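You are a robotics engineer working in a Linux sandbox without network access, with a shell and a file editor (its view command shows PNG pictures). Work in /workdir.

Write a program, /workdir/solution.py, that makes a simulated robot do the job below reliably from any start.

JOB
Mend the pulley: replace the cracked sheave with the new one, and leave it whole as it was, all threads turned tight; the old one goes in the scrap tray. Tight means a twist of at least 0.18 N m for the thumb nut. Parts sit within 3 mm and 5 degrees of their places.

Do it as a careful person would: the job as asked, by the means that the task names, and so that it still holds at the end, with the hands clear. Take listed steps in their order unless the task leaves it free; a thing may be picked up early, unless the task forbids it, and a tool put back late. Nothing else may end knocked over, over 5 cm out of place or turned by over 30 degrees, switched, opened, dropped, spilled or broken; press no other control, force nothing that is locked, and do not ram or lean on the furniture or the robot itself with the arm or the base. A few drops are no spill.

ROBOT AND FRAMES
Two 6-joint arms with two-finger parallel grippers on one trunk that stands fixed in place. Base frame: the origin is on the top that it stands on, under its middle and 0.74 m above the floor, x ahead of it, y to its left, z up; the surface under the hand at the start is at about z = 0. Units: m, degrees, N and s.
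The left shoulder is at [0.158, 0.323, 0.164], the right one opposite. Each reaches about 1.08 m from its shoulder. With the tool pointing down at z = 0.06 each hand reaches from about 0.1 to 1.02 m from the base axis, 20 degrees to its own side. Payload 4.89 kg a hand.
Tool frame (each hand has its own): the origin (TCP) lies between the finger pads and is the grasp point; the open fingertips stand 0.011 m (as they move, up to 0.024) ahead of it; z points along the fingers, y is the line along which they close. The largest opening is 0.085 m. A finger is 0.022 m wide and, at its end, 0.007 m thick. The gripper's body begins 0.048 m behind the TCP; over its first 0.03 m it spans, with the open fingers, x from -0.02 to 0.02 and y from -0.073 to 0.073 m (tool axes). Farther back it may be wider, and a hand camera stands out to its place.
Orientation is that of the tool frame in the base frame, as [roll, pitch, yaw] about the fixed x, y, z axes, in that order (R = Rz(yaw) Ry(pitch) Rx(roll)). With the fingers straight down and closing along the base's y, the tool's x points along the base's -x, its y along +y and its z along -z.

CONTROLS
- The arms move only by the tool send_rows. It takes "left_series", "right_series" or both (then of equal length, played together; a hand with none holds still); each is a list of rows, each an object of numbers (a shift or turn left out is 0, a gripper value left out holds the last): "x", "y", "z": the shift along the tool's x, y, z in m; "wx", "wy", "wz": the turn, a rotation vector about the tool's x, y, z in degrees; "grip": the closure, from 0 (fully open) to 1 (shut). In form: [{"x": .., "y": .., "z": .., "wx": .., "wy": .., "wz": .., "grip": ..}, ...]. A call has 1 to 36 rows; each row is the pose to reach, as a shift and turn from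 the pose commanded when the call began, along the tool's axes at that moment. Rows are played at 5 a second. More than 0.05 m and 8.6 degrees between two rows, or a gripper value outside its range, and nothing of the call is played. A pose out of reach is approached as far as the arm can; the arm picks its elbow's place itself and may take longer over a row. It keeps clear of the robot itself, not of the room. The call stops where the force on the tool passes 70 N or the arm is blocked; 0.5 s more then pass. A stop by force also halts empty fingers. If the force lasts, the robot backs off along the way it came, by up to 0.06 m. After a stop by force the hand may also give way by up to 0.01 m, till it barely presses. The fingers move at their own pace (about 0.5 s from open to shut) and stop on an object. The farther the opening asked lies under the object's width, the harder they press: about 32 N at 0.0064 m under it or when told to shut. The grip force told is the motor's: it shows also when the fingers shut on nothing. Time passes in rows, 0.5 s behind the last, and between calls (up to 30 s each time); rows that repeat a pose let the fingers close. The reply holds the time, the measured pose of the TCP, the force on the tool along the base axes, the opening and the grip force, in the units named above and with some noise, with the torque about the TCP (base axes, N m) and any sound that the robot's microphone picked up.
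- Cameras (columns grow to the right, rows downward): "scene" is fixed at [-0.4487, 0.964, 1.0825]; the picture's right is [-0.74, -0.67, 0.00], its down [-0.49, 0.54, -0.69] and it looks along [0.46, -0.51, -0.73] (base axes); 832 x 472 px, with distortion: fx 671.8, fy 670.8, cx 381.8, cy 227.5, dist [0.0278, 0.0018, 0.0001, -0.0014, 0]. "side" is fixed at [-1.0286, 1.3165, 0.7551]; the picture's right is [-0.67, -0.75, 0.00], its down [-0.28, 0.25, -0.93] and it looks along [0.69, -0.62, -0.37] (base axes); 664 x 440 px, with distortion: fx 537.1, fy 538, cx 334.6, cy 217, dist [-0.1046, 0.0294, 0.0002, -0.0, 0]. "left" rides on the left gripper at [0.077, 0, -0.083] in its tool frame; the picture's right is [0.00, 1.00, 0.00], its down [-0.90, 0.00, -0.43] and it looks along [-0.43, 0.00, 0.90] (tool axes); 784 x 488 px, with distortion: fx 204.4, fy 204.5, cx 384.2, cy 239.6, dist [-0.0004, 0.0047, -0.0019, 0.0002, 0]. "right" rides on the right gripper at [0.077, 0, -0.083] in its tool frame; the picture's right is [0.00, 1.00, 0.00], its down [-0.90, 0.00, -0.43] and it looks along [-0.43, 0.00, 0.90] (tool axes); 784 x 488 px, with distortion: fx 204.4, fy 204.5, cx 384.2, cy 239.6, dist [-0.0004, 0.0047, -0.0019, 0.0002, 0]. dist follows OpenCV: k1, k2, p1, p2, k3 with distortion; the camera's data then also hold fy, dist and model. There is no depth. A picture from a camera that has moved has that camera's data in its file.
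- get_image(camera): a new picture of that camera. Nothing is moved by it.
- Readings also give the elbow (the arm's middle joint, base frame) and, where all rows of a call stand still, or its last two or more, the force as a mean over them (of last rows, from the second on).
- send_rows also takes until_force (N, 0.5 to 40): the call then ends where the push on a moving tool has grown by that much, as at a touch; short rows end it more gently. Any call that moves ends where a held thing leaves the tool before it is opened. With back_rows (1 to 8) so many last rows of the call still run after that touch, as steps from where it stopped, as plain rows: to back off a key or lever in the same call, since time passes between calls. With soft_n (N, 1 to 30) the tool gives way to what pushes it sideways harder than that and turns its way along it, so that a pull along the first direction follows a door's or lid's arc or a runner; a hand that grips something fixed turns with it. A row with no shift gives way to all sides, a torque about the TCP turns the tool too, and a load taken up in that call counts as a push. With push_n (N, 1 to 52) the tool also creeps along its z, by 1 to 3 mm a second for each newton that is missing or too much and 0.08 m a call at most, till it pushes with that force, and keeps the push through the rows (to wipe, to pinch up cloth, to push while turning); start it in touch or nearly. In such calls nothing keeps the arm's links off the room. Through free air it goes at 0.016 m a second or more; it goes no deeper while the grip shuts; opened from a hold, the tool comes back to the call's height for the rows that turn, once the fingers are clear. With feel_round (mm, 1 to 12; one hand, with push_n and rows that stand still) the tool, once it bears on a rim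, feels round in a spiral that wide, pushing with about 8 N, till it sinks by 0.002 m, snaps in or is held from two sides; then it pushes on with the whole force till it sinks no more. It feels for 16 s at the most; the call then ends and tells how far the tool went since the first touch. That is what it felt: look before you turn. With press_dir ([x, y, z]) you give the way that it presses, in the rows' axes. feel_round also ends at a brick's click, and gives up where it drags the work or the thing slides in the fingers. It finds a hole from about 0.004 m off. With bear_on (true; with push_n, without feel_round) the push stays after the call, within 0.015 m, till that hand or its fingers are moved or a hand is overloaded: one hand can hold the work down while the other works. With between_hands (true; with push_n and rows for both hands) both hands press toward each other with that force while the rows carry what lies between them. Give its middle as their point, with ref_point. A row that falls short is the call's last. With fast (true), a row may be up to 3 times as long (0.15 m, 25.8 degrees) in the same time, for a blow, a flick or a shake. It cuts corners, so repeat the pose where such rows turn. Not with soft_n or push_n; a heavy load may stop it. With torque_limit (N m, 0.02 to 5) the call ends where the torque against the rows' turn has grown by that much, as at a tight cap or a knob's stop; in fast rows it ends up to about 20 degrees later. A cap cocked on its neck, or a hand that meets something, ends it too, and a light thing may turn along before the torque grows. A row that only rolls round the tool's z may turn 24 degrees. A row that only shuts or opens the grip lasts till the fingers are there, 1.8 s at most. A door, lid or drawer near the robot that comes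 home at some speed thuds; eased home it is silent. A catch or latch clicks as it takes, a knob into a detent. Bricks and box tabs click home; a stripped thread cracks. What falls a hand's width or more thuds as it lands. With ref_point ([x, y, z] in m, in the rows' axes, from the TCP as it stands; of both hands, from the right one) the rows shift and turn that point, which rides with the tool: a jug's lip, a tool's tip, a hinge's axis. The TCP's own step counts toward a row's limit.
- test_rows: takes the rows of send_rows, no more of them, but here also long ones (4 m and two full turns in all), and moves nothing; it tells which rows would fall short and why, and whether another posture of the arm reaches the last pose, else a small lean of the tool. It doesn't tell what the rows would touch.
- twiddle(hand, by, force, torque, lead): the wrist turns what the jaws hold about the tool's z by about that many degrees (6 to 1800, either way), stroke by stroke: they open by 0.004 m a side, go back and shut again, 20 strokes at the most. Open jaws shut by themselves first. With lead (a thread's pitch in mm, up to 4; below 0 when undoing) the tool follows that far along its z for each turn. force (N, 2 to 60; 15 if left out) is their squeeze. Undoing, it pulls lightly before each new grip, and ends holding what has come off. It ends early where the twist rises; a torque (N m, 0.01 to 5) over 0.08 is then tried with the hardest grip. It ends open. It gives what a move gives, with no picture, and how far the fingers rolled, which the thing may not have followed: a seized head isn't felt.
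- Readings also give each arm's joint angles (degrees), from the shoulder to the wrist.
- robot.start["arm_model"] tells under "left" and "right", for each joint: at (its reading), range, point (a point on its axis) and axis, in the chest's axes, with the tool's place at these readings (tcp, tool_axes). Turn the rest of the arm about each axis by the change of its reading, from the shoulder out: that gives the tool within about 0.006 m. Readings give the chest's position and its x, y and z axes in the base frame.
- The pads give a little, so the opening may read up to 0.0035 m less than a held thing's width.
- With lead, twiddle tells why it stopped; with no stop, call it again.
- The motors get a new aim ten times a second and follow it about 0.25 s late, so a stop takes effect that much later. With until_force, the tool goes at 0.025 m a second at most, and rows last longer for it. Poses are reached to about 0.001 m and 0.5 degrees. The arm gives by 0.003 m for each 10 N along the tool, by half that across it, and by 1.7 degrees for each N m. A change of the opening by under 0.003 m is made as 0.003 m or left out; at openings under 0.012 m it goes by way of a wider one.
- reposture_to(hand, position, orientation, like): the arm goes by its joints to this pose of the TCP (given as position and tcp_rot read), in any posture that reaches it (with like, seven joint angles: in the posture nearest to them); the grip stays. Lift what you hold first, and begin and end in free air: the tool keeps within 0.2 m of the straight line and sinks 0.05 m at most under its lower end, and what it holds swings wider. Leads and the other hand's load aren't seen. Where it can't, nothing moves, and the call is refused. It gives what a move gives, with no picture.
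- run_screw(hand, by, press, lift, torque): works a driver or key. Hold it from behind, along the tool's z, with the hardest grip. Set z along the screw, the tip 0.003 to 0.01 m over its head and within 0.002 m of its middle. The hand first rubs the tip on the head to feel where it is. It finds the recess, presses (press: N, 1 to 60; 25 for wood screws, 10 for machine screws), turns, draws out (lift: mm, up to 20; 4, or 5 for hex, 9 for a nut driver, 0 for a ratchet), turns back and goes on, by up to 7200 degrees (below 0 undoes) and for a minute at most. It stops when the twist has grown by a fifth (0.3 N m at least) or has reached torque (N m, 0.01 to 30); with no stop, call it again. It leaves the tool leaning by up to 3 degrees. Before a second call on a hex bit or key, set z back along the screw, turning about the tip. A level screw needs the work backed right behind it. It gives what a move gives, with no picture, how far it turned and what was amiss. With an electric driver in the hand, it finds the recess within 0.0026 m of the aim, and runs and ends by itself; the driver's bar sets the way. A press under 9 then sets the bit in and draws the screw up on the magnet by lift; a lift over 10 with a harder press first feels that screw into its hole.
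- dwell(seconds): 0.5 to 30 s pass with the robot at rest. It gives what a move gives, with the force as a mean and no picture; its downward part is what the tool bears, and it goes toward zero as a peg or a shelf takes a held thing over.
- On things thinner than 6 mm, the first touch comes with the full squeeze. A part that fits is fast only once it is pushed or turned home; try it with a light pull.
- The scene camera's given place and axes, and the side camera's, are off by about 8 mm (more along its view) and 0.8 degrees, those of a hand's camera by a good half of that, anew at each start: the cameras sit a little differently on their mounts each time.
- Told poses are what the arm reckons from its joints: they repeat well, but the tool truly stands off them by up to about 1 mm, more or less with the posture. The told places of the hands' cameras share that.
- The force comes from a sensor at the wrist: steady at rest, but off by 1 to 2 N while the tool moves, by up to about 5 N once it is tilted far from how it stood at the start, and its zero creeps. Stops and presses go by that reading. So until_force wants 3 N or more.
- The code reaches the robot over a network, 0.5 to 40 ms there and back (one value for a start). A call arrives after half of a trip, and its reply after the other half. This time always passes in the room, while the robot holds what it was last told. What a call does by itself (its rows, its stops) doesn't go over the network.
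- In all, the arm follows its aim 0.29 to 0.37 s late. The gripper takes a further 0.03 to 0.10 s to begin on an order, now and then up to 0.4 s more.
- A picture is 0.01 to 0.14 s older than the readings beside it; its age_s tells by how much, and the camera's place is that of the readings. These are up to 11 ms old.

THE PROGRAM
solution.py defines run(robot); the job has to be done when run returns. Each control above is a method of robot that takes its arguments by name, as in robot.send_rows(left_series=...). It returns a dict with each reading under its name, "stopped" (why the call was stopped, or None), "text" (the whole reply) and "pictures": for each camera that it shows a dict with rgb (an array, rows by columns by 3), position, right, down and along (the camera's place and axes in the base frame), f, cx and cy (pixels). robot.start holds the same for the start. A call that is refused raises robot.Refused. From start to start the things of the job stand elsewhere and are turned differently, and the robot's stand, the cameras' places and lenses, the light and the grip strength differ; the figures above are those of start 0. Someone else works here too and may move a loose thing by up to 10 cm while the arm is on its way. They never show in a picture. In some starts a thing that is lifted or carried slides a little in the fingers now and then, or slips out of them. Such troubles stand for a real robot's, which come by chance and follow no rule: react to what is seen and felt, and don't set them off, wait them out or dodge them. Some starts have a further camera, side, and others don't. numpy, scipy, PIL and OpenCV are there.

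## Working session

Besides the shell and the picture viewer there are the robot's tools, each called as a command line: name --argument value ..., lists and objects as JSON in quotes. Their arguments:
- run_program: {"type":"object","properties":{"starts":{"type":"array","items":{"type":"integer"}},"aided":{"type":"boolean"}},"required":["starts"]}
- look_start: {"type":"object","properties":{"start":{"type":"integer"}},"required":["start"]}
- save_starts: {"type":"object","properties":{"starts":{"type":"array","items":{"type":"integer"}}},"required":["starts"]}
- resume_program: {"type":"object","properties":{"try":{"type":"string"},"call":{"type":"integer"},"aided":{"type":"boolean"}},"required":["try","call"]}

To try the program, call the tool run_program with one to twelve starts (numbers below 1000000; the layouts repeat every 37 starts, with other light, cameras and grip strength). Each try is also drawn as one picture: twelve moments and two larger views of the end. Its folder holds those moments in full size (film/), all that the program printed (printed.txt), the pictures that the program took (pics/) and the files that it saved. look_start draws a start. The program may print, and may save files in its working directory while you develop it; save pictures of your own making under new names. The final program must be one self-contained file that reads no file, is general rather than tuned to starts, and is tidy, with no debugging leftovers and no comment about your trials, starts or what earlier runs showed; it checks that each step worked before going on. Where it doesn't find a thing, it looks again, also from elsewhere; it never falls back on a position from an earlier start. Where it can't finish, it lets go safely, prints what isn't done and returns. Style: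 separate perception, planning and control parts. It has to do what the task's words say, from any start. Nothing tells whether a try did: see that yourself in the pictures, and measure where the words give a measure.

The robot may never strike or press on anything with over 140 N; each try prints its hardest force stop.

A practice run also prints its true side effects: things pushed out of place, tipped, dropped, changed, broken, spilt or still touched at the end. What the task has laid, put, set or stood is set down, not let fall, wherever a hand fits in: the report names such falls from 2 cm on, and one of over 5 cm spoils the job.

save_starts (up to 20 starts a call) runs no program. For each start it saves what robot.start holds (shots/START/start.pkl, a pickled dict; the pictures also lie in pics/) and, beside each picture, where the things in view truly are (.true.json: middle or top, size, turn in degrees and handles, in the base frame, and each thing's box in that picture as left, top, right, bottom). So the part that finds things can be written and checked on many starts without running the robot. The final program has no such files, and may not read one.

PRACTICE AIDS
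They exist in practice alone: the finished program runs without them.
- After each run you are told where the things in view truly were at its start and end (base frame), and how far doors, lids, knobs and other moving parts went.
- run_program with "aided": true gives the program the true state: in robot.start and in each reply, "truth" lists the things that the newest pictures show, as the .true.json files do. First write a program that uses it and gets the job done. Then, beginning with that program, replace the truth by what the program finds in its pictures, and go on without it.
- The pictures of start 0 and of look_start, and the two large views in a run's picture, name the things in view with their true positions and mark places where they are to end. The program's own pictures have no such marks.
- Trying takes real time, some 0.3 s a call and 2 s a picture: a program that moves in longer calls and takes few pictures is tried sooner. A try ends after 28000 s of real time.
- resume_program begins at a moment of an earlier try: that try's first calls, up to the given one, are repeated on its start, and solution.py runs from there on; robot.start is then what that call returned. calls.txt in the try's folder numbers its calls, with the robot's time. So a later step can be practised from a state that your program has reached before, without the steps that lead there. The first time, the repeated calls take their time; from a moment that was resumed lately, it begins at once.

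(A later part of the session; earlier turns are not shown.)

run_program --starts '[37,1,7,12,23,26,3,14,20,31]' --aided true

```text
start 37: the program ran to its end; ended at 356 s after 142 calls; force stops 0; side effects: none; picture: runs/033_start37/film.png
truly, at the start (base frame, m): pulley shell middle [0.12, 0.159, 0.037], turned -55.0 degrees; sheave middle [-0.051, 0.469, 0.007], turned 10.0 degrees; middle plate middle [0.132, 0.142, 0.039], turned -55.0 degrees; sheave middle [0.132, 0.142, 0.043], turned -55.0 degrees; outer cheek middle [0.132, 0.142, 0.055], turned -55.0 degrees; thumb nut middle [0.105, 0.18, 0.066], turned -55.0 degrees; thumb nut middle [0.159, 0.105, 0.066], turned -55.0 degrees; cracked sheave middle [0.132, 0.142, 0.019], turned -55.0 degrees; scrap top [0.117, -0.14, 0.004], turned -90.0 degrees; leaflet middle [0.396, 0.212, 0.133], turned -89.0 degrees; scrap tray middle [0.117, -0.14, 0.015], turned -90.0 degrees
truly, at the end (base frame, m): pulley shell middle [0.12, 0.159, 0.037], turned -54.0 degrees; sheave middle [0.155, 0.252, 0.01], turned -143.0 degrees; middle plate middle [0.132, 0.142, 0.039], turned -54.0 degrees; sheave middle [0.132, 0.142, 0.043], turned -54.0 degrees; outer cheek middle [0.132, 0.142, 0.055], turned -54.0 degrees; thumb nut middle [0.105, 0.18, 0.066], turned -54.0 degrees; thumb nut middle [0.183, 0.075, 0.01], turned 79.0 degrees; cracked sheave middle [0.132, 0.142, 0.019], turned -54.0 degrees; scrap top [0.117, -0.14, 0.004], turned -90.0 degrees; scrap tray middle [0.117, -0.14, 0.015], turned -90.0 degrees
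96 25 T33/52  ok 
130 10 S179/180  FAIL the first thumb nut is out of reach TILT 180

start 1: the program ran to its end; ended at 1102 s after 640 calls; force stops 0; side effects: none; picture: runs/033_start1/film.png
truly, at the start (base frame, m): pulley shell middle [0.121, 0.102, 0.037], turned -94.0 degrees; sheave middle [-0.072, 0.277, 0.007], turned 116.0 degrees; middle plate middle [0.12, 0.081, 0.039], turned -94.0 degrees; outer cheek middle [0.12, 0.081, 0.055], turned -94.0 degrees; thumb nut middle [0.123, 0.127, 0.066], turned -94.0 degrees; thumb nut middle [0.117, 0.035, 0.066], turned -94.0 degrees; leaflet middle [0.386, 0.199, 0.133], turned -93.0 degrees
truly, at the end (base frame, m): pulley shell middle [0.119, 0.102, 0.037], turned -90.0 degrees; sheave middle [-0.072, 0.277, 0.007], turned 116.0 degrees; middle plate middle [0.119, 0.082, 0.039], turned -90.0 degrees; sheave middle [0.119, 0.082, 0.043], turned -90.0 degrees; outer cheek middle [0.119, 0.082, 0.056], turned -90.0 degrees; thumb nut middle [0.192, 0.132, 0.01], turned -118.0 degrees; thumb nut middle [0.192, 0.047, 0.01], turned 148.0 degrees; cracked sheave middle [0.119, 0.082, 0.019], turned -90.0 degrees; scrap top [0.117, -0.19, 0.004], turned -90.0 degrees; scrap tray middle [0.117, -0.19, 0.015], turned -90.0 degrees
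335 18 T0/0  ok 
362 30 T0/0 e ok 
401 17 T4/0  ok 
460 100 T179/180 T179/-1 S90/90 S90/90 T179/180 T179/180 T89/90 b ok 
570 6  ok 
585 53 S149/65 T179/65 T0/0  ok

start 7: the program ran to its end; ended at 912 s after 389 calls; force stops 0; side effects: none; picture: runs/033_start7/film.png
truly, at the start (base frame, m): pulley shell middle [0.3, 0.093, 0.037], turned -121.0 degrees; sheave middle [0.261, 0.428, 0.007], turned -118.0 degrees; middle plate middle [0.289, 0.075, 0.039], turned -121.0 degrees; sheave middle [0.289, 0.075, 0.043], turned -121.0 degrees; outer cheek middle [0.289, 0.075, 0.055], turned -121.0 degrees; thumb nut middle [0.313, 0.115, 0.066], turned -121.0 degrees; thumb nut middle [0.266, 0.036, 0.066], turned -121.0 degrees; cracked sheave middle [0.289, 0.075, 0.019], turned -121.0 degrees; scrap top [0.317, -0.14, 0.004], turned -90.0 degrees; leaflet middle [0.604, 0.228, 0.133], turned -91.0 degrees; scrap tray middle [0.317, -0.14, 0.015], turned -90.0 degrees
truly, at the end (base frame, m): pulley shell middle [0.3, 0.094, 0.037], turned -122.0 degrees; sheave middle [0.372, 0.036, 0.01], turned -148.0 degrees; middle plate middle [0.289, 0.076, 0.039], turned -122.0 degrees; outer cheek middle [0.289, 0.076, 0.056], turned -122.0 degrees; thumb nut middle [0.264, 0.169, 0.01], turned -165.0 degrees; thumb nut middle [0.229, 0.12, 0.01], turned -179.0 degrees; scrap top [0.317, -0.14, 0.004], turned -90.0 degrees; scrap tray middle [0.317, -0.14, 0.015], turned -90.0 degrees
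71 17 T25/28  ok 
97 21 T0/0  ok 
127 17 T0/0  ok 
183 27 T0/0 s ok 
219 142 T51/52 w ok 
370 17 T90/90  ok

start 12: the program ran to its end; ended at 424 s after 176 calls; force stops 0; side effects: none; picture: runs/033_start12/film.png
truly, at the start (base frame, m): pulley shell middle [0.194, 0.083, 0.037], turned -66.0 degrees; sheave middle [0.085, 0.276, 0.007], turned 1.0 degrees; middle plate middle [0.203, 0.064, 0.039], turned -66.0 degrees; sheave middle [0.203, 0.064, 0.043], turned -66.0 degrees; outer cheek middle [0.203, 0.064, 0.055], turned -66.0 degrees; thumb nut middle [0.184, 0.106, 0.066], turned -66.0 degrees; thumb nut middle [0.221, 0.022, 0.066], turned -66.0 degrees; cracked sheave middle [0.203, 0.064, 0.019], turned -66.0 degrees; scrap top [0.217, -0.19, 0.004], turned -90.0 degrees; leaflet middle [0.45, 0.121, 0.133], turned -90.0 degrees; scrap tray middle [0.217, -0.19, 0.015], turned -90.0 degrees
truly, at the end (base frame, m): pulley shell middle [0.194, 0.082, 0.037], turned -65.0 degrees; sheave middle [0.276, 0.119, 0.01], turned 122.0 degrees; middle plate middle [0.203, 0.064, 0.039], turned -65.0 degrees; outer cheek middle [0.203, 0.064, 0.055], turned -65.0 degrees; thumb nut middle [0.183, 0.105, 0.066], turned -65.0 degrees; thumb nut middle [0.235, -0.014, 0.01], turned 112.0 degrees; scrap top [0.217, -0.19, 0.004], turned -90.0 degrees; scrap tray middle [0.217, -0.19, 0.015], turned -90.0 degrees; leaflet middle [0.45, 0.121, 0.133], turned -90.0 degrees
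75 51 T179/180 T179/-1 T89/90  ok 
135 17 T3/0  ok 
161 14 S179/180 b FAIL the first thumb nut is out of reach TILT 180

start 23: the program ran to its end; ended at 716 s after 302 calls; force stops 0; side effects: none; picture: runs/033_start23/film.png
truly, at the start (base frame, m): pulley shell middle [0.27, 0.185, 0.037], turned -54.0 degrees; sheave middle [0.314, 0.408, 0.007], turned -138.0 degrees; middle plate middle [0.282, 0.168, 0.039], turned -54.0 degrees; sheave middle [0.282, 0.168, 0.043], turned -54.0 degrees; outer cheek middle [0.282, 0.168, 0.055], turned -54.0 degrees; thumb nut middle [0.255, 0.205, 0.066], turned -54.0 degrees; thumb nut middle [0.309, 0.131, 0.066], turned -54.0 degrees; cracked sheave middle [0.282, 0.168, 0.019], turned -54.0 degrees; scrap top [0.267, -0.14, 0.004], turned -90.0 degrees; leaflet middle [0.542, 0.157, 0.133], turned -93.0 degrees; scrap tray middle [0.267, -0.14, 0.015], turned -90.0 degrees
truly, at the end (base frame, m): pulley shell middle [0.27, 0.184, 0.037], turned -53.0 degrees; sheave middle [0.215, 0.109, 0.01], turned 163.0 degrees; middle plate middle [0.282, 0.167, 0.039], turned -53.0 degrees; sheave middle [0.283, 0.168, 0.043], turned -52.0 degrees; outer cheek middle [0.283, 0.167, 0.056], turned -52.0 degrees; thumb nut middle [0.313, 0.254, 0.01], turned 179.0 degrees; thumb nut middle [0.345, 0.204, 0.01], turned -68.0 degrees; cracked sheave middle [0.283, 0.167, 0.019], turned -53.0 degrees; scrap top [0.267, -0.14, 0.004], turned -90.0 degrees; scrap tray middle [0.267, -0.14, 0.015], turned -90.0 degrees
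72 19 T1/0  ok 
99 17 T5/0  ok 
125 17 T2/0  ok 
184 19 T1/0  ok 
212 61 T179/180 T179/180 T179/180 T90/90 s ok 
282 17 T3/0  ok

start 26: the program ran to its end; ended at 670 s after 296 calls; force stops 0; side effects: none; picture: runs/033_start26/film.png
truly, at the start (base frame, m): pulley shell middle [0.285, 0.187, 0.037], turned -128.0 degrees; sheave middle [0.307, 0.365, 0.007], turned -159.0 degrees; middle plate middle [0.272, 0.17, 0.039], turned -128.0 degrees; sheave middle [0.272, 0.17, 0.043], turned -128.0 degrees; outer cheek middle [0.272, 0.17, 0.055], turned -128.0 degrees; thumb nut middle [0.3, 0.207, 0.066], turned -128.0 degrees; thumb nut middle [0.243, 0.134, 0.066], turned -128.0 degrees; cracked sheave middle [0.272, 0.17, 0.019], turned -128.0 degrees; scrap top [0.267, -0.19, 0.004], turned -90.0 degrees; leaflet middle [0.525, 0.008, 0.133], turned -95.0 degrees; scrap tray middle [0.267, -0.19, 0.015], turned -90.0 degrees
truly, at the end (base frame, m): pulley shell middle [0.285, 0.187, 0.037], turned -128.0 degrees; sheave middle [0.368, 0.366, 0.007], turned -156.0 degrees; middle plate middle [0.272, 0.171, 0.039], turned -128.0 degrees; sheave middle [0.272, 0.171, 0.043], turned -128.0 degrees; outer cheek middle [0.272, 0.171, 0.056], turned -128.0 degrees; thumb nut middle [0.215, 0.228, 0.01], turned 168.0 degrees; thumb nut middle [0.336, 0.134, 0.01], turned -92.0 degrees; cracked sheave middle [0.272, 0.171, 0.019], turned -128.0 degrees; scrap top [0.267, -0.19, 0.004], turned -90.0 degrees; scrap tray middle [0.267, -0.19, 0.015], turned -90.0 degrees; leaflet middle [0.525, 0.008, 0.133], turned -95.0 degrees
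71 6  ok 
86 17 T23/22  ok 
112 17 T23/27  ok 
170 39 T179/180 sss ok 
219 30 T179/180 T90/90  ok 
258 35 T177/180 T90/90  ok

start 3: the program ran to its end; ended at 823 s after 347 calls; force stops 0; side effects: none; picture: runs/033_start3/film.png
truly, at the start (base frame, m): pulley shell middle [0.323, 0.181, 0.037], turned -130.0 degrees; sheave middle [0.248, 0.43, 0.007], turned -39.0 degrees; middle plate middle [0.309, 0.165, 0.039], turned -130.0 degrees; sheave middle [0.309, 0.165, 0.043], turned -130.0 degrees; outer cheek middle [0.309, 0.165, 0.055], turned -130.0 degrees; thumb nut middle [0.339, 0.2, 0.066], turned -130.0 degrees; thumb nut middle [0.28, 0.13, 0.066], turned -130.0 degrees; cracked sheave middle [0.309, 0.165, 0.019], turned -130.0 degrees; scrap top [0.317, -0.14, 0.004], turned -90.0 degrees; leaflet middle [0.541, 0.036, 0.133], turned -95.0 degrees; scrap tray middle [0.317, -0.14, 0.015], turned -90.0 degrees
truly, at the end (base frame, m): pulley shell middle [0.328, 0.18, 0.037], turned -126.0 degrees; sheave middle [0.372, 0.095, 0.01], turned -100.0 degrees; middle plate middle [0.316, 0.163, 0.039], turned -126.0 degrees; sheave middle [0.316, 0.163, 0.043], turned -126.0 degrees; outer cheek middle [0.316, 0.164, 0.056], turned -125.0 degrees; thumb nut middle [0.3, 0.276, 0.01], turned 81.0 degrees; thumb nut middle [0.252, 0.216, 0.01], turned -121.0 degrees; cracked sheave middle [0.316, 0.163, 0.019], turned -126.0 degrees; scrap top [0.317, -0.14, 0.004], turned -90.0 degrees; scrap tray middle [0.317, -0.14, 0.015], turned -90.0 degrees; leaflet middle [0.541, 0.036, 0.133], turned -95.0 degrees
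72 41 T89/90  ok 
122 23 T0/0  ok 
154 17 T0/0  ok 
212 67 S89/149 T177/180 T179/180 T98/90 w ok 
288 17 T2/0  ok 
314 29 T90/90 T90/90  ok

start 14: the program ran to its end; ended at 768 s after 337 calls; force stops 0; side effects: none; picture: runs/033_start14/film.png
truly, at the start (base frame, m): pulley shell middle [0.262, 0.035, 0.037], turned -106.0 degrees; sheave middle [0.252, 0.344, 0.007], turned 164.0 degrees; middle plate middle [0.256, 0.015, 0.039], turned -106.0 degrees; sheave middle [0.256, 0.015, 0.043], turned -106.0 degrees; outer cheek middle [0.256, 0.015, 0.055], turned -106.0 degrees; thumb nut middle [0.269, 0.059, 0.066], turned -106.0 degrees; thumb nut middle [0.243, -0.029, 0.066], turned -106.0 degrees; cracked sheave middle [0.256, 0.015, 0.019], turned -106.0 degrees; scrap top [0.267, -0.19, 0.004], turned -90.0 degrees; leaflet middle [0.501, 0.111, 0.133], turned -84.0 degrees; scrap tray middle [0.267, -0.19, 0.015], turned -90.0 degrees
truly, at the end (base frame, m): pulley shell middle [0.255, 0.021, 0.037], turned -122.0 degrees; sheave middle [0.335, -0.024, 0.01], turned 104.0 degrees; middle plate middle [0.244, 0.003, 0.039], turned -122.0 degrees; sheave middle [0.244, 0.003, 0.043], turned -122.0 degrees; outer cheek middle [0.244, 0.004, 0.056], turned -122.0 degrees; thumb nut middle [0.286, 0.072, 0.012], turned -37.0 degrees; thumb nut middle [0.184, 0.022, 0.01], turned 130.0 degrees; scrap top [0.267, -0.19, 0.004], turned -90.0 degrees; scrap tray middle [0.267, -0.19, 0.015], turned -90.0 degrees; leaflet middle [0.501, 0.111, 0.133], turned -84.0 degrees
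73 23 T3/0  ok 
105 22 T19/22  ok 
136 17 T39/46  ok 
195 31 T21/28  ok 
235 27 S89/0 T1/0  ok 
271 65 S179/27 eewe FAIL the second thumb nut is out of reach TILT 27

start 20: the program ran to its end; ended at 754 s after 325 calls; force stops 0; side effects: none; picture: runs/033_start20/film.png
truly, at the start (base frame, m): pulley shell middle [0.314, 0.094, 0.037], turned -132.0 degrees; sheave middle [0.376, 0.48, 0.007], turned 66.0 degrees; middle plate middle [0.3, 0.079, 0.039], turned -132.0 degrees; sheave middle [0.3, 0.079, 0.043], turned -132.0 degrees; outer cheek middle [0.3, 0.079, 0.055], turned -132.0 degrees; thumb nut middle [0.331, 0.113, 0.066], turned -132.0 degrees; thumb nut middle [0.269, 0.045, 0.066], turned -132.0 degrees; cracked sheave middle [0.3, 0.079, 0.019], turned -132.0 degrees; scrap top [0.317, -0.14, 0.004], turned -90.0 degrees; leaflet middle [0.609, 0.274, 0.133], turned -91.0 degrees; scrap tray middle [0.317, -0.14, 0.015], turned -90.0 degrees
truly, at the end (base frame, m): pulley shell middle [0.315, 0.095, 0.037], turned -131.0 degrees; sheave middle [0.36, 0.011, 0.01], turned 66.0 degrees; middle plate middle [0.302, 0.079, 0.039], turned -131.0 degrees; sheave middle [0.301, 0.079, 0.043], turned -131.0 degrees; outer cheek middle [0.302, 0.079, 0.056], turned -130.0 degrees; thumb nut middle [0.263, 0.157, 0.01], turned -17.0 degrees; thumb nut middle [0.228, 0.109, 0.01], turned 31.0 degrees; cracked sheave middle [0.301, 0.08, 0.019], turned -131.0 degrees; scrap top [0.317, -0.14, 0.004], turned -90.0 degrees; scrap tray middle [0.317, -0.14, 0.015], turned -90.0 degrees
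72 25 T4/0 e ok 
106 33 T179/180 T90/90  ok 
148 17 T1/0  ok 
206 21 T7/0  ok 
235 32 T179/180 T89/90  ok 
276 46 T150/147 T179/180 T89/90  ok

start 31: the program ran to its end; ended at 225 s after 109 calls; force stops 0; side effects: none; picture: runs/033_start31/film.png
truly, at the start (base frame, m): pulley shell middle [0.311, 0.087, 0.037], turned -82.0 degrees; sheave middle [0.288, 0.367, 0.007], turned -109.0 degrees; middle plate middle [0.314, 0.066, 0.039], turned -82.0 degrees; sheave middle [0.314, 0.066, 0.043], turned -82.0 degrees; outer cheek middle [0.314, 0.066, 0.055], turned -82.0 degrees; thumb nut middle [0.308, 0.112, 0.066], turned -82.0 degrees; thumb nut middle [0.32, 0.021, 0.066], turned -82.0 degrees; cracked sheave middle [0.314, 0.066, 0.019], turned -82.0 degrees; scrap top [0.317, -0.14, 0.004], turned -90.0 degrees; leaflet middle [0.586, 0.125, 0.133], turned -95.0 degrees; scrap tray middle [0.317, -0.14, 0.015], turned -90.0 degrees
truly, at the end (base frame, m): pulley shell middle [0.311, 0.086, 0.037], turned -82.0 degrees; sheave middle [0.383, 0.156, 0.01], turned -109.0 degrees; middle plate middle [0.314, 0.065, 0.039], turned -82.0 degrees; sheave middle [0.313, 0.066, 0.043], turned -82.0 degrees; outer cheek middle [0.314, 0.065, 0.055], turned -82.0 degrees; thumb nut middle [0.307, 0.111, 0.066], turned -82.0 degrees; thumb nut middle [0.313, -0.012, 0.01], turned 79.0 degrees; cracked sheave middle [0.313, 0.065, 0.019], turned -82.0 degrees; scrap top [0.317, -0.14, 0.004], turned -90.0 degrees; scrap tray middle [0.317, -0.14, 0.015], turned -90.0 degrees
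78 17 T0/0  ok 
104 4 S179/180  FAIL the first thumb nut is out of reach TILT 180
```

```bash
cd /workdir; g() { bash /tmp/tr.sh $1 $2 $3 170 | grep -v "come_up\|open_to\|sightings\|^ *part\|^ *pulley\|go<slide\|PIC" | sed -E 's/ q7 [-0-9.]+//; s/ Tz [-0-9.]+//; s/ F \[[^]]*\]//; s/  +/ /g; s/go<travel<//; s/ANYHOW \w+ thumb nut//; s/<(_take|take|reach_for|trial|find_part|come_down)//g; s/ t[0-9]+ / /; s/ op .*STOP/ STOP/'| cut -c1-120; }; echo == 14; g 033_start14 272 330 | head -30; echo == 26;  g 033_start26 171 205 | head -30; sed -n '/    def pulley(/,/    def sightings/p' src/b_vision.py
```

```text
== 14
272 r view_of<fell_home 2 [0.2459,0.0461,0.153] op 0.0847 
274 r view_of<inspect 1 [0.2477,0.0758,0.1278] op 0.0847 
  True True [0.278 0.09 0.013] tilt 33 | true [([0.278,0.089,0.012],33)]
276 r hover 12 [0.2676,0.0848,0.1255] op 0.0444 
277 r hover 12 [0.2872,0.0933,0.1228] op 0.0444 
  True True [0.28 0.09 0.009] tilt 180 | true [([0.278,0.089,0.012],33)]
279 r hover 9 [0.2806,0.1015,0.1175] op 0.0444 
  True True [0.281 0.09 0.009] tilt 180 | true [([0.278,0.089,0.012],33)]
282 r lower 23 [0.2811,0.1002,0.0272] op 0.0444 
283 r shut_on<grasp 1 [0.281,0.1003,0.0274] op 0.0396 
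## Mishap: the fingers didn't shut on the second thumb nut.
291 r hover 2 [0.2785,0.1002,0.1174] op 0.0436 
  True True [0.281 0.089 0.01 ] tilt 23 | true [([0.28,0.089,0.012],30)]
293 r hover 10 [0.2887,0.0921,0.1253] op 0.0436 
  True True [0.281 0.09 0.008] tilt 26 | true [([0.28,0.089,0.012],30)]
295 r hover 2 [0.2852,0.0933,0.1256] op 0.0436 
  True True [0.28 0.088 0.01 ] tilt 27 | true [([0.28,0.089,0.012],30)]
298 r lower 23 [0.2861,0.0916,0.0346] op 0.0436 
299 r shut_on<grasp 1 [0.2879,0.0936,0.0407] op 0.0 
## Mishap: the fingers didn't shut on the second thumb nut.
308 r hover 4 [0.2857,0.0861,0.124] op 0.044 
  True True [0.286 0.084 0.016] tilt 90 | true [([0.284,0.081,0.012],26)]
310 r hover 1 [0.2878,0.0806,0.1265] op 0.044 
  False True [0.286 0.084 0.016] tilt 90 | true [([0.284,0.081,0.012],26),([0.184,0.022,0.01],0)]
312 r view_of<fell_home 2 [0.283,0.0795,0.1537] op 0.0847 
314 r view_of<inspect 2 [0.3029,0.1129,0.1279] op 0.0847 
  True True [0.284 0.082 0.011] tilt 24 | true [([0.284,0.081,0.012],26)]
316 r hover 5 [0.2916,0.0867,0.1228] op 0.0449 
  True True [0.285 0.082 0.01 ] tilt 180 | true [([0.284,0.081,0.012],26)]
318 r hover 6 [0.2907,0.0912,0.1176] op 0.0449 
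== 26
171 r view_of<fell_home 11 [0.3262,0.1994,0.1529] op 0.0851 
173 r view_of<inspect 9 [0.3351,0.1915,0.1288] op 0.0851 
  True True [0.377 0.231 0.016] tilt 90 | true [([0.376,0.232,0.013],90)]
175 r hover 13 [0.3563,0.2175,0.1098] op 0.0445 
176 r hover 7 [0.3662,0.2298,0.0798] op 0.0445 
  True True [0.376 0.231 0.016] tilt 90 | true [([0.376,0.232,0.013],90)]
178 r hover 13 [0.3738,0.2308,0.0769] op 0.0445 
179 r hover 12 [0.3814,0.2321,0.0761] op 0.0445 
  True True [0.374 0.232 0.015] tilt 90 | true [([0.376,0.232,0.013],90)]
182 r lower 12 [0.38,0.2329,0.03] op 0.0445 
183 r shut_on<grasp 1 [0.3801,0.2329,0.03] op 0.0251 
## Mishap: the second thumb nut slipped from the fingers.
186 r view_of<inspect 3 [0.3941,0.2376,0.1282] op 0.0851 
  True True [0.373 0.236 0.015] tilt 90 | true [([0.375,0.236,0.013],90)]
188 r hover 3 [0.3795,0.2362,0.0757] op 0.0441 
  True True [0.373 0.236 0.015] tilt 90 | true [([0.375,0.236,0.013],90)]
191 r lower 12 [0.3787,0.2367,0.0299] op 0.0441 
192 r shut_on<grasp 1 [0.3787,0.2367,0.0298] op 0.0255 
## Mishap: the second thumb nut slipped from the fingers.
195 r view_of<inspect 2 [0.3936,0.2364,0.1283] op 0.0851 
  True True [0.397 0.233 0.007] tilt 180 | true [([0.397,0.233,0.007],180)]
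197 r hover 16 [0.394,0.2418,0.0715] op 0.0441 
  True True [0.396 0.233 0.007] tilt 180 | true [([0.397,0.233,0.007],180)]
200 r lower 12 [0.3931,0.2413,0.0264] op 0.0441 
201 r shut_on<grasp 1 [0.3928,0.2417,0.0269] op 0.0251 
203 r hover<park 7 [0.3906,0.2416,0.0732] STOP stopped in row 1 (right hand): the held thing left the tool; the c
## Mishap: the second thumb nut slipped from the fingers.
205 r view_of<inspect 7 [0.393,0.2605,0.0937] op 0.0851 
    def pulley(self, view, centre, span, play=ON_TABLE, also=()):
        """Find the pulley; gives its bodies and their edges, or None. `also` is fitted with it."""
        bench = self.bench
        level = bench.plate_levels()[-1]
        known = 90.0 if bench.pulley is None else yaw_of(bench.pulley)
        guesses = [] if bench.pulley is None else [Sighting(1.0, *bench.pulley[:2, 3], known)]
        sightings = seek([view], probes_for("shell", MAT_TOP + level), centre, span, known + np.arange(-90, 90, 5))
        for sighting in [s for s in sightings if s.score > 0.3 and not self.taken(s, "pulley")] + guesses:
            foot = bench.ground((sighting.x, sighting.y))
            bodies = self.stack(flat(sighting.x, sighting.y, foot, sighting.yaw), play)
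            free = [*bodies.values(), *also]
            edges = fit([view], free + self.backdrop("pulley"), free, (7, 4, 2.5, 1.5))
            top = max((b for b in bodies.values() if b.shape in PLATES), key=lambda b: b.pose[2, 3])
            if top.support > 0.6 and top.seen > 25 and abs(bodies["shell"].offset[2]) < 0.003 + play[2]:
                self.note_pulley(bodies)
                return bodies, edges
        return None

    def note_pulley(self, bodies):
        pose = bodies["shell"].pose
        self.bench.pulley = flat(*pose[:3, 3], yaw_of(pose))
        for part in self.bench.at("pulley"):
            part.pose = flat(*bodies[part].pose[:3, 3], yaw_of(bodies[part].pose))

    def sightings(self, view, part, centre, span, height=MAT_TOP):
```

```bash
cd /workdir; ls; wc -l src/*; cat build.sh; grep -n "EYE_X\|def posts" src/*.py
```

```text
__pycache__
build.sh
dev
pics
runs
shots
solution.py
src
start0
   310 src/a_base.py
   636 src/b_vision.py
   644 src/c_plan.py
   153 src/d_control.py
   729 src/e_task.py
  2472 total
#!/bin/bash
cd /workdir/src
cat $(ls [a-e]_*.py) > /tmp/sol.py
if [ "$1" = dev ]; then cat /tmp/sol.py ../dev/hook.py > ../solution.py; fi
if [ "$1" = final ]; then cp /tmp/sol.py ../solution.py; fi
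if [ "$1" = inject ]; then cat /tmp/sol.py ../dev/hook.py ../dev/inject.py > ../solution.py; fi
if [ "$1" = exp ]; then cat /tmp/sol.py ../dev/hook.py ../dev/exp.py > ../solution.py; fi
src/a_base.py:115:STUDS, STUD_TOP, AXLE_TOP, EYE_X = (-0.046, 0.046), 0.069, 0.057, 0.085
src/a_base.py:251:    def posts(self, without=()):
src/a_base.py:267:            add(self.pulley, [(-EYE_X, 0), (EYE_X, 0)], 0.021, PLATE_TOP)
src/c_plan.py:623:        spine = [(x, 0, 0) for x in np.linspace(-EYE_X + 0.01, EYE_X - 0.01, 7)]
```

```bash
cd /workdir; cat src/a_base.py
```

```text
"""Mend the pulley: change its cracked sheave for the new one and scrap the old one.

The file has five parts: geometry and the model of the things, perception, planning,
control, and the job itself. Units are metres, degrees, newtons and newton metres.
"""
import heapq
import itertools
from collections import namedtuple
from contextlib import suppress

import cv2
import numpy as np
from scipy.spatial.transform import Rotation


# ======================================================================================
# Geometry and the model of the things
# ======================================================================================

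UP = np.array([0.0, 0.0, 1.0])


class Trouble(Exception):
    """A step that can't be done; the text says which."""


def frame(position=(0, 0, 0), rotation=None):
    pose = np.eye(4)
    pose[:3, 3] = position
    if rotation is not None:
        pose[:3, :3] = rotation
    return pose


def turn(axis, degrees):
    return Rotation.from_euler(axis, degrees, degrees=True).as_matrix()


def flat(x, y, z, yaw=0.0):
    """The pose of a thing that lies level."""
    return frame((x, y, z), turn("z", yaw))


def twist(six):
    """The pose given by a shift and a rotation vector in radians."""
    return frame(six[:3], Rotation.from_rotvec(six[3:]).as_matrix())


def inverse(pose):
    return frame(-pose[:3, :3].T @ pose[:3, 3], pose[:3, :3].T)


def carry(pose, points):
    return np.asarray(points) @ pose[:3, :3].T + pose[:3, 3]


def shifted(pose, by):
    """The pose moved along the base axes."""
    return frame(pose[:3, 3] + by, pose[:3, :3])


def at_height(pose, z):
    return shifted(pose, (z - pose[2, 3]) * UP)


def swung(pose, centre, degrees):
    """The pose turned about the upright through a point."""
    return flat(*centre[:2], 0, degrees) @ frame((-centre[0], -centre[1], 0)) @ pose


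def yaw_of(pose):
    return np.degrees(np.arctan2(pose[1, 0], pose[0, 0]))


def wrap(degrees, period=360.0):
    return (degrees + period / 2) % period - period / 2


def apart(a, b):
    """The level distance between two poses."""
    return float(np.hypot(*(a[:2, 3] - b[:2, 3])))


def tilt_of(pose):
    return np.degrees(np.arccos(np.clip(pose[2, 2], -1, 1)))


def about(axis, degrees):
    return Rotation.from_rotvec(np.radians(degrees) * np.asarray(axis) / np.linalg.norm(axis)).as_matrix()


def angle_between(a, b):
    return np.degrees(Rotation.from_matrix(a[:3, :3].T @ b[:3, :3]).magnitude())


def pointing_down(yaw, tilt=0.0):
    """Tool axes with the camera on the side away from yaw; tilt leans the tips toward yaw."""
    return turn("z", yaw) @ np.diag([-1.0, 1.0, -1.0]) @ turn("y", -tilt)


# An upright prism whose outline lies `radius` from a stretch of the x axis, x -/+ half.
# Each mark is a circle on its faces: (x, radius, stuff inside).
Solid = namedtuple("Solid", "stuff x half radius bottom top marks", defaults=((),))

MAT_TOP, MAT_HALF = 0.003, (0.11, 0.18)
WALL_AHEAD, EDGE_RIGHT = 0.43, 0.61  # from the middle of the mat, at the least
WALL_BEYOND = 0.08  # from the table's right edge to the wall
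TRAY_TOP, TRAY_FLOOR, TRAY_HALF = 0.030, 0.004, (0.065, 0.055)
LEAFLET_HALF, LEAFLET_TOP, LEAFLET_LEAN, LEAFLET_DEPTH = 0.21, 0.265, 0.165, 0.195
PLATE_HALF, PLATE_RADIUS, PLATE_TOP, SPACER_TOP = 0.036, 0.028, 0.009, 0.024
ON_SPACERS = 137  # the tilt at which the middle plate lies on an edge and its spacers
SHEAVE_RADIUS, SHEAVE_TOP = 0.026, 0.014
NUT_RADIUS, NUT_TOP, NUT_HUB, NUT_PITCH = 0.013, 0.013, 0.0045, 0.001
THREAD = 0.0057  # a nut that is only laid on its stud stands this high over its seat
STUDS, STUD_TOP, AXLE_TOP, EYE_X = (-0.046, 0.046), 0.069, 0.057, 0.085
CHEEK_TOP = MAT_TOP + 2 * SPACER_TOP + PLATE_TOP


def plate(marks=()):
    return Solid("wood", 0, PLATE_HALF, PLATE_RADIUS, 0, PLATE_TOP, marks)


def spacers(bored):
    return [Solid("wood", x, 0, 0.012, PLATE_TOP, SPACER_TOP, ((x, 0.0036, "hole"),) * bored) for x in STUDS]


def pin(x, radius, bottom, top):
    """A steel pin; lower down it mirrors the wood and gives no edge."""
    return [Solid("mirror", x, 0, radius, bottom, top - 0.011), Solid("steel", x, 0, radius, top - 0.011, top)]


def sheave(stuff):
    return [Solid(stuff, 0, 0, SHEAVE_RADIUS - 0.0002, 0, SHEAVE_TOP, ((0, 0.0099, "brass"), (0, 0.006, "hole")))]


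PLATE_HOLES, NUT_BORE = ((0, 0.0055, "hole"), *((x, 0.0036, "hole") for x in STUDS)), (0, 0.0032, "hole")
SHAPES = {
    "shell": [plate(), *spacers(False), *pin(0, 0.0039, PLATE_TOP, AXLE_TOP),
              *(solid for x in STUDS for solid in pin(x, 0.0027, SPACER_TOP, STUD_TOP - 0.0007))],
    "middle plate": [plate(PLATE_HOLES), *spacers(True)],
    "cheek": [plate(PLATE_HOLES)],
    "sheave": sheave("white"),
    "cracked sheave": sheave("olive"),
    "nut": [Solid("brass", 0, 0, NUT_RADIUS - 0.0004, NUT_HUB, NUT_TOP, (NUT_BORE,)),
            Solid("brass", 0, 0, 0.0063, 0, NUT_HUB, (NUT_BORE,))],
}
PLATES = ("shell", "middle plate", "cheek")


class Part:
    """A part of the pulley. `place` is "pulley", "loose", "hand", "tray" or "lost".

    It is `askew` if it doesn't lie flat and upright, and `fallen` from a slip till a hand has
    set it down squarely again. `raised` is how far a nut stands over its seat. `bumps` are the
    tool poses at which the hand was stopped since the part was last taken up or let go.
    """

    def __init__(self, name, shape, x, z, place="pulley"):
        self.name, self.shape, self.place = name, shape, place
        self.seat = flat(x, 0, z)
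        self.raised = 0.0
        self.pose, self.bumps = None, []
        self.fallen = self.askew = False

    @property
    def is_plate(self):
        return self.shape in PLATES

    @property
    def width(self):
        return 2 * (PLATE_RADIUS if self.is_plate else NUT_RADIUS if self.shape == "nut" else SHEAVE_RADIUS)

    @property
    def height(self):
        return max(solid.top for solid in SHAPES[self.shape])

    def discs(self):
        """The outline as discs in the part's own frame: x, y, z, radius."""
        xs = np.linspace(-PLATE_HALF, PLATE_HALF, 5) if self.is_plate else [0.0]
        return np.array([(x, 0, 0, self.width / 2) for x in xs])

    def upset(self, axis, degrees):
        """The part's own frame turned about a level line through its middle."""
        middle = frame(self.height / 2 * UP)
        return middle @ frame(rotation=about(axis, degrees)) @ inverse(middle)

    def middle(self, pose):
        return carry(pose, self.height / 2 * UP)

    def turned_like(self, pose, other):
        """Of the poses at which the part looks the same as at this one, the nearest to another."""
        change = inverse(pose if other is None else other) @ pose
        spin = np.degrees(np.arctan2(change[1, 0] - change[0, 1], change[0, 0] + change[1, 1]))
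        return pose @ flat(0, 0, 0, -180 * round(spin / 180) if self.is_plate else -spin)

    def heights(self, pose):
        """How low and how high the part reaches at this pose."""
        lean = np.sin(np.radians(tilt_of(pose)))
        heights = [carry(pose, (solid.x + side * solid.half, 0, z))[2] + rim * solid.radius * lean
                   for solid in SHAPES[self.shape] for z in (solid.bottom, solid.top) for side in (-1, 1) for rim in (-1, 1)]
        return min(heights), max(heights)

    def resting(self, pose, ground):
        """The pose, raised or lowered till the part stands on ground of this height."""
        return shifted(pose, (ground - self.heights(pose)[0]) * UP)

    def settled(self, pose, ground):
        """How the part will lie when it is let go at this pose, just over the ground."""
        return self.resting(pose, ground) if tilt_of(pose) > 45 else flat(*pose[:2, 3], ground, yaw_of(pose))


class Bench:
    """What is known of the things on the table."""

    def __init__(self):
        self.mat = self.leaflet = self.walls = self.tray = self.pulley = None
        self.layers = [Part("lower sheave", "cracked sheave", 0, PLATE_TOP),
                       Part("middle plate", "middle plate", 0, SPACER_TOP),
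                       Part("upper sheave", "sheave", 0, SPACER_TOP + PLATE_TOP),
                       Part("outer cheek", "cheek", 0, 2 * SPACER_TOP)]
        self.nuts = [Part(f"{name} thumb nut", "nut", x, 2 * SPACER_TOP + PLATE_TOP)
                     for name, x in zip(("first", "second"), STUDS)]
        self.spare = Part("new sheave", "sheave", 0, PLATE_TOP, "loose")
        self.parts = [*self.layers, self.spare, *self.nuts]

    def at(self, *places):
        return [part for part in self.parts if part.place in places and (part.pose is not None or part.place == "pulley")]

    def plate_levels(self):
        """The heights of the undersides of the plates now in the pulley, over its foot."""
        return sorted([0.0] + [part.seat[2, 3] for part in self.at("pulley") if part.is_plate])

    def mat_margin(self, points):
        """How far inside the mat's edge each point lies; below zero it is outside."""
        local = carry(inverse(self.mat), points)
        return np.min(np.subtract(MAT_HALF, np.abs(local[..., :2])), -1)

    def by_pulley(self, part, pose):
        """Whether a part at this pose lies on the pulley or hard by it."""
        x, y, _ = carry(inverse(self.pulley) @ pose, part.discs()[:, :3]).T
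        return np.hypot(np.maximum(np.abs(x) - PLATE_HALF, 0), y).min() < PLATE_RADIUS + part.width / 2 + 0.025

    def in_tray(self, point):
        return self.tray is not None and all(np.abs(carry(inverse(self.tray), (*point[:2], 0))[:2]) < TRAY_HALF)

    def ground(self, point):
        if self.in_tray(point):
            return TRAY_FLOOR
        return MAT_TOP if self.mat is None or self.mat_margin(np.append(point[:2], 0)) > 0 else 0.0

    def posts(self, without=()):
        """The loose things as upright cylinders: x, y, radius, top.

        The pulley has a "shroud" as high as its pins and the tray a "lid", unless these are left out.
        """
        posts = [np.zeros((0, 4))]

        def add(pose, points, radius, top):
            posts.append([(*carry(pose, (x, y, 0))[:2], radius, pose[2, 3] + top) for x, y in points])

        def add_solids(pose, shape):
            for solid in SHAPES[shape]:
                xs = solid.x + np.linspace(-solid.half, solid.half, 5 if solid.half else 1)
                add(pose, [(x, 0) for x in xs], solid.radius, solid.top)

        if self.pulley is not None and "pulley" not in without:
            add(self.pulley, [(-EYE_X, 0), (EYE_X, 0)], 0.021, PLATE_TOP)
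            if "shroud" in without:
                add_solids(self.pulley, "shell")
                for part in self.at("pulley"):
                    add_solids(shifted(self.pulley @ part.seat, part.raised * UP), part.shape)
            else:
                top = STUD_TOP + 0.001 + max(nut.raised for nut in self.nuts)
                add(self.pulley, [(x, 0) for x in np.linspace(-PLATE_HALF, PLATE_HALF, 5)], PLATE_RADIUS + 0.001, top)
        if self.tray is not None and "lid" in without:
            rim = [np.multiply(TRAY_HALF, point) for t in np.linspace(-1, 1, 12) for point in ((t, -1), (t, 1), (-1, t), (1, t))]
            add(self.tray, rim, 0.005, TRAY_TOP)
        elif self.tray is not None:
            cover = [(x, y) for x in np.linspace(-0.05, 0.05, 4) for y in np.linspace(-0.04, 0.04, 4)]
            add(self.tray, cover, 0.021, TRAY_TOP)
        for part in self.at("loose"):
            if part not in without:
                middle = frame(part.middle(part.pose), part.pose[:3, :3])
                add(middle, part.discs()[:, :2], part.width / 2, part.heights(part.pose)[1] - middle[2, 3])
        return np.vstack(posts)


class Body:
    """A rigid thing. Its pose is `rest` in its parent's frame, moved by `offset`.

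    `play` tells how far each of the six numbers of the offset may be expected to go.
    """

    def __init__(self, shape, rest, play, parent=None):
        self.shape, self.solids = shape, SHAPES.get(shape, [])
        self.rest, self.parent = rest, parent
        self.play = np.array(play, float) * [1, 1, 1, *[np.pi / 180] * 3]
        if self.solids and shape not in PLATES:
            self.play[5] = 1e-6  # the turn of a round thing about its axis can't be seen
        self.offset = np.zeros(6)
        self.support = 0.0
        self.seen = 0

    @property
    def pose(self):
        own = self.rest @ twist(self.offset)
        return own if self.parent is None else self.parent.pose @ own

    def chain(self):
        return [self] + ([] if self.parent is None else self.parent.chain())
```

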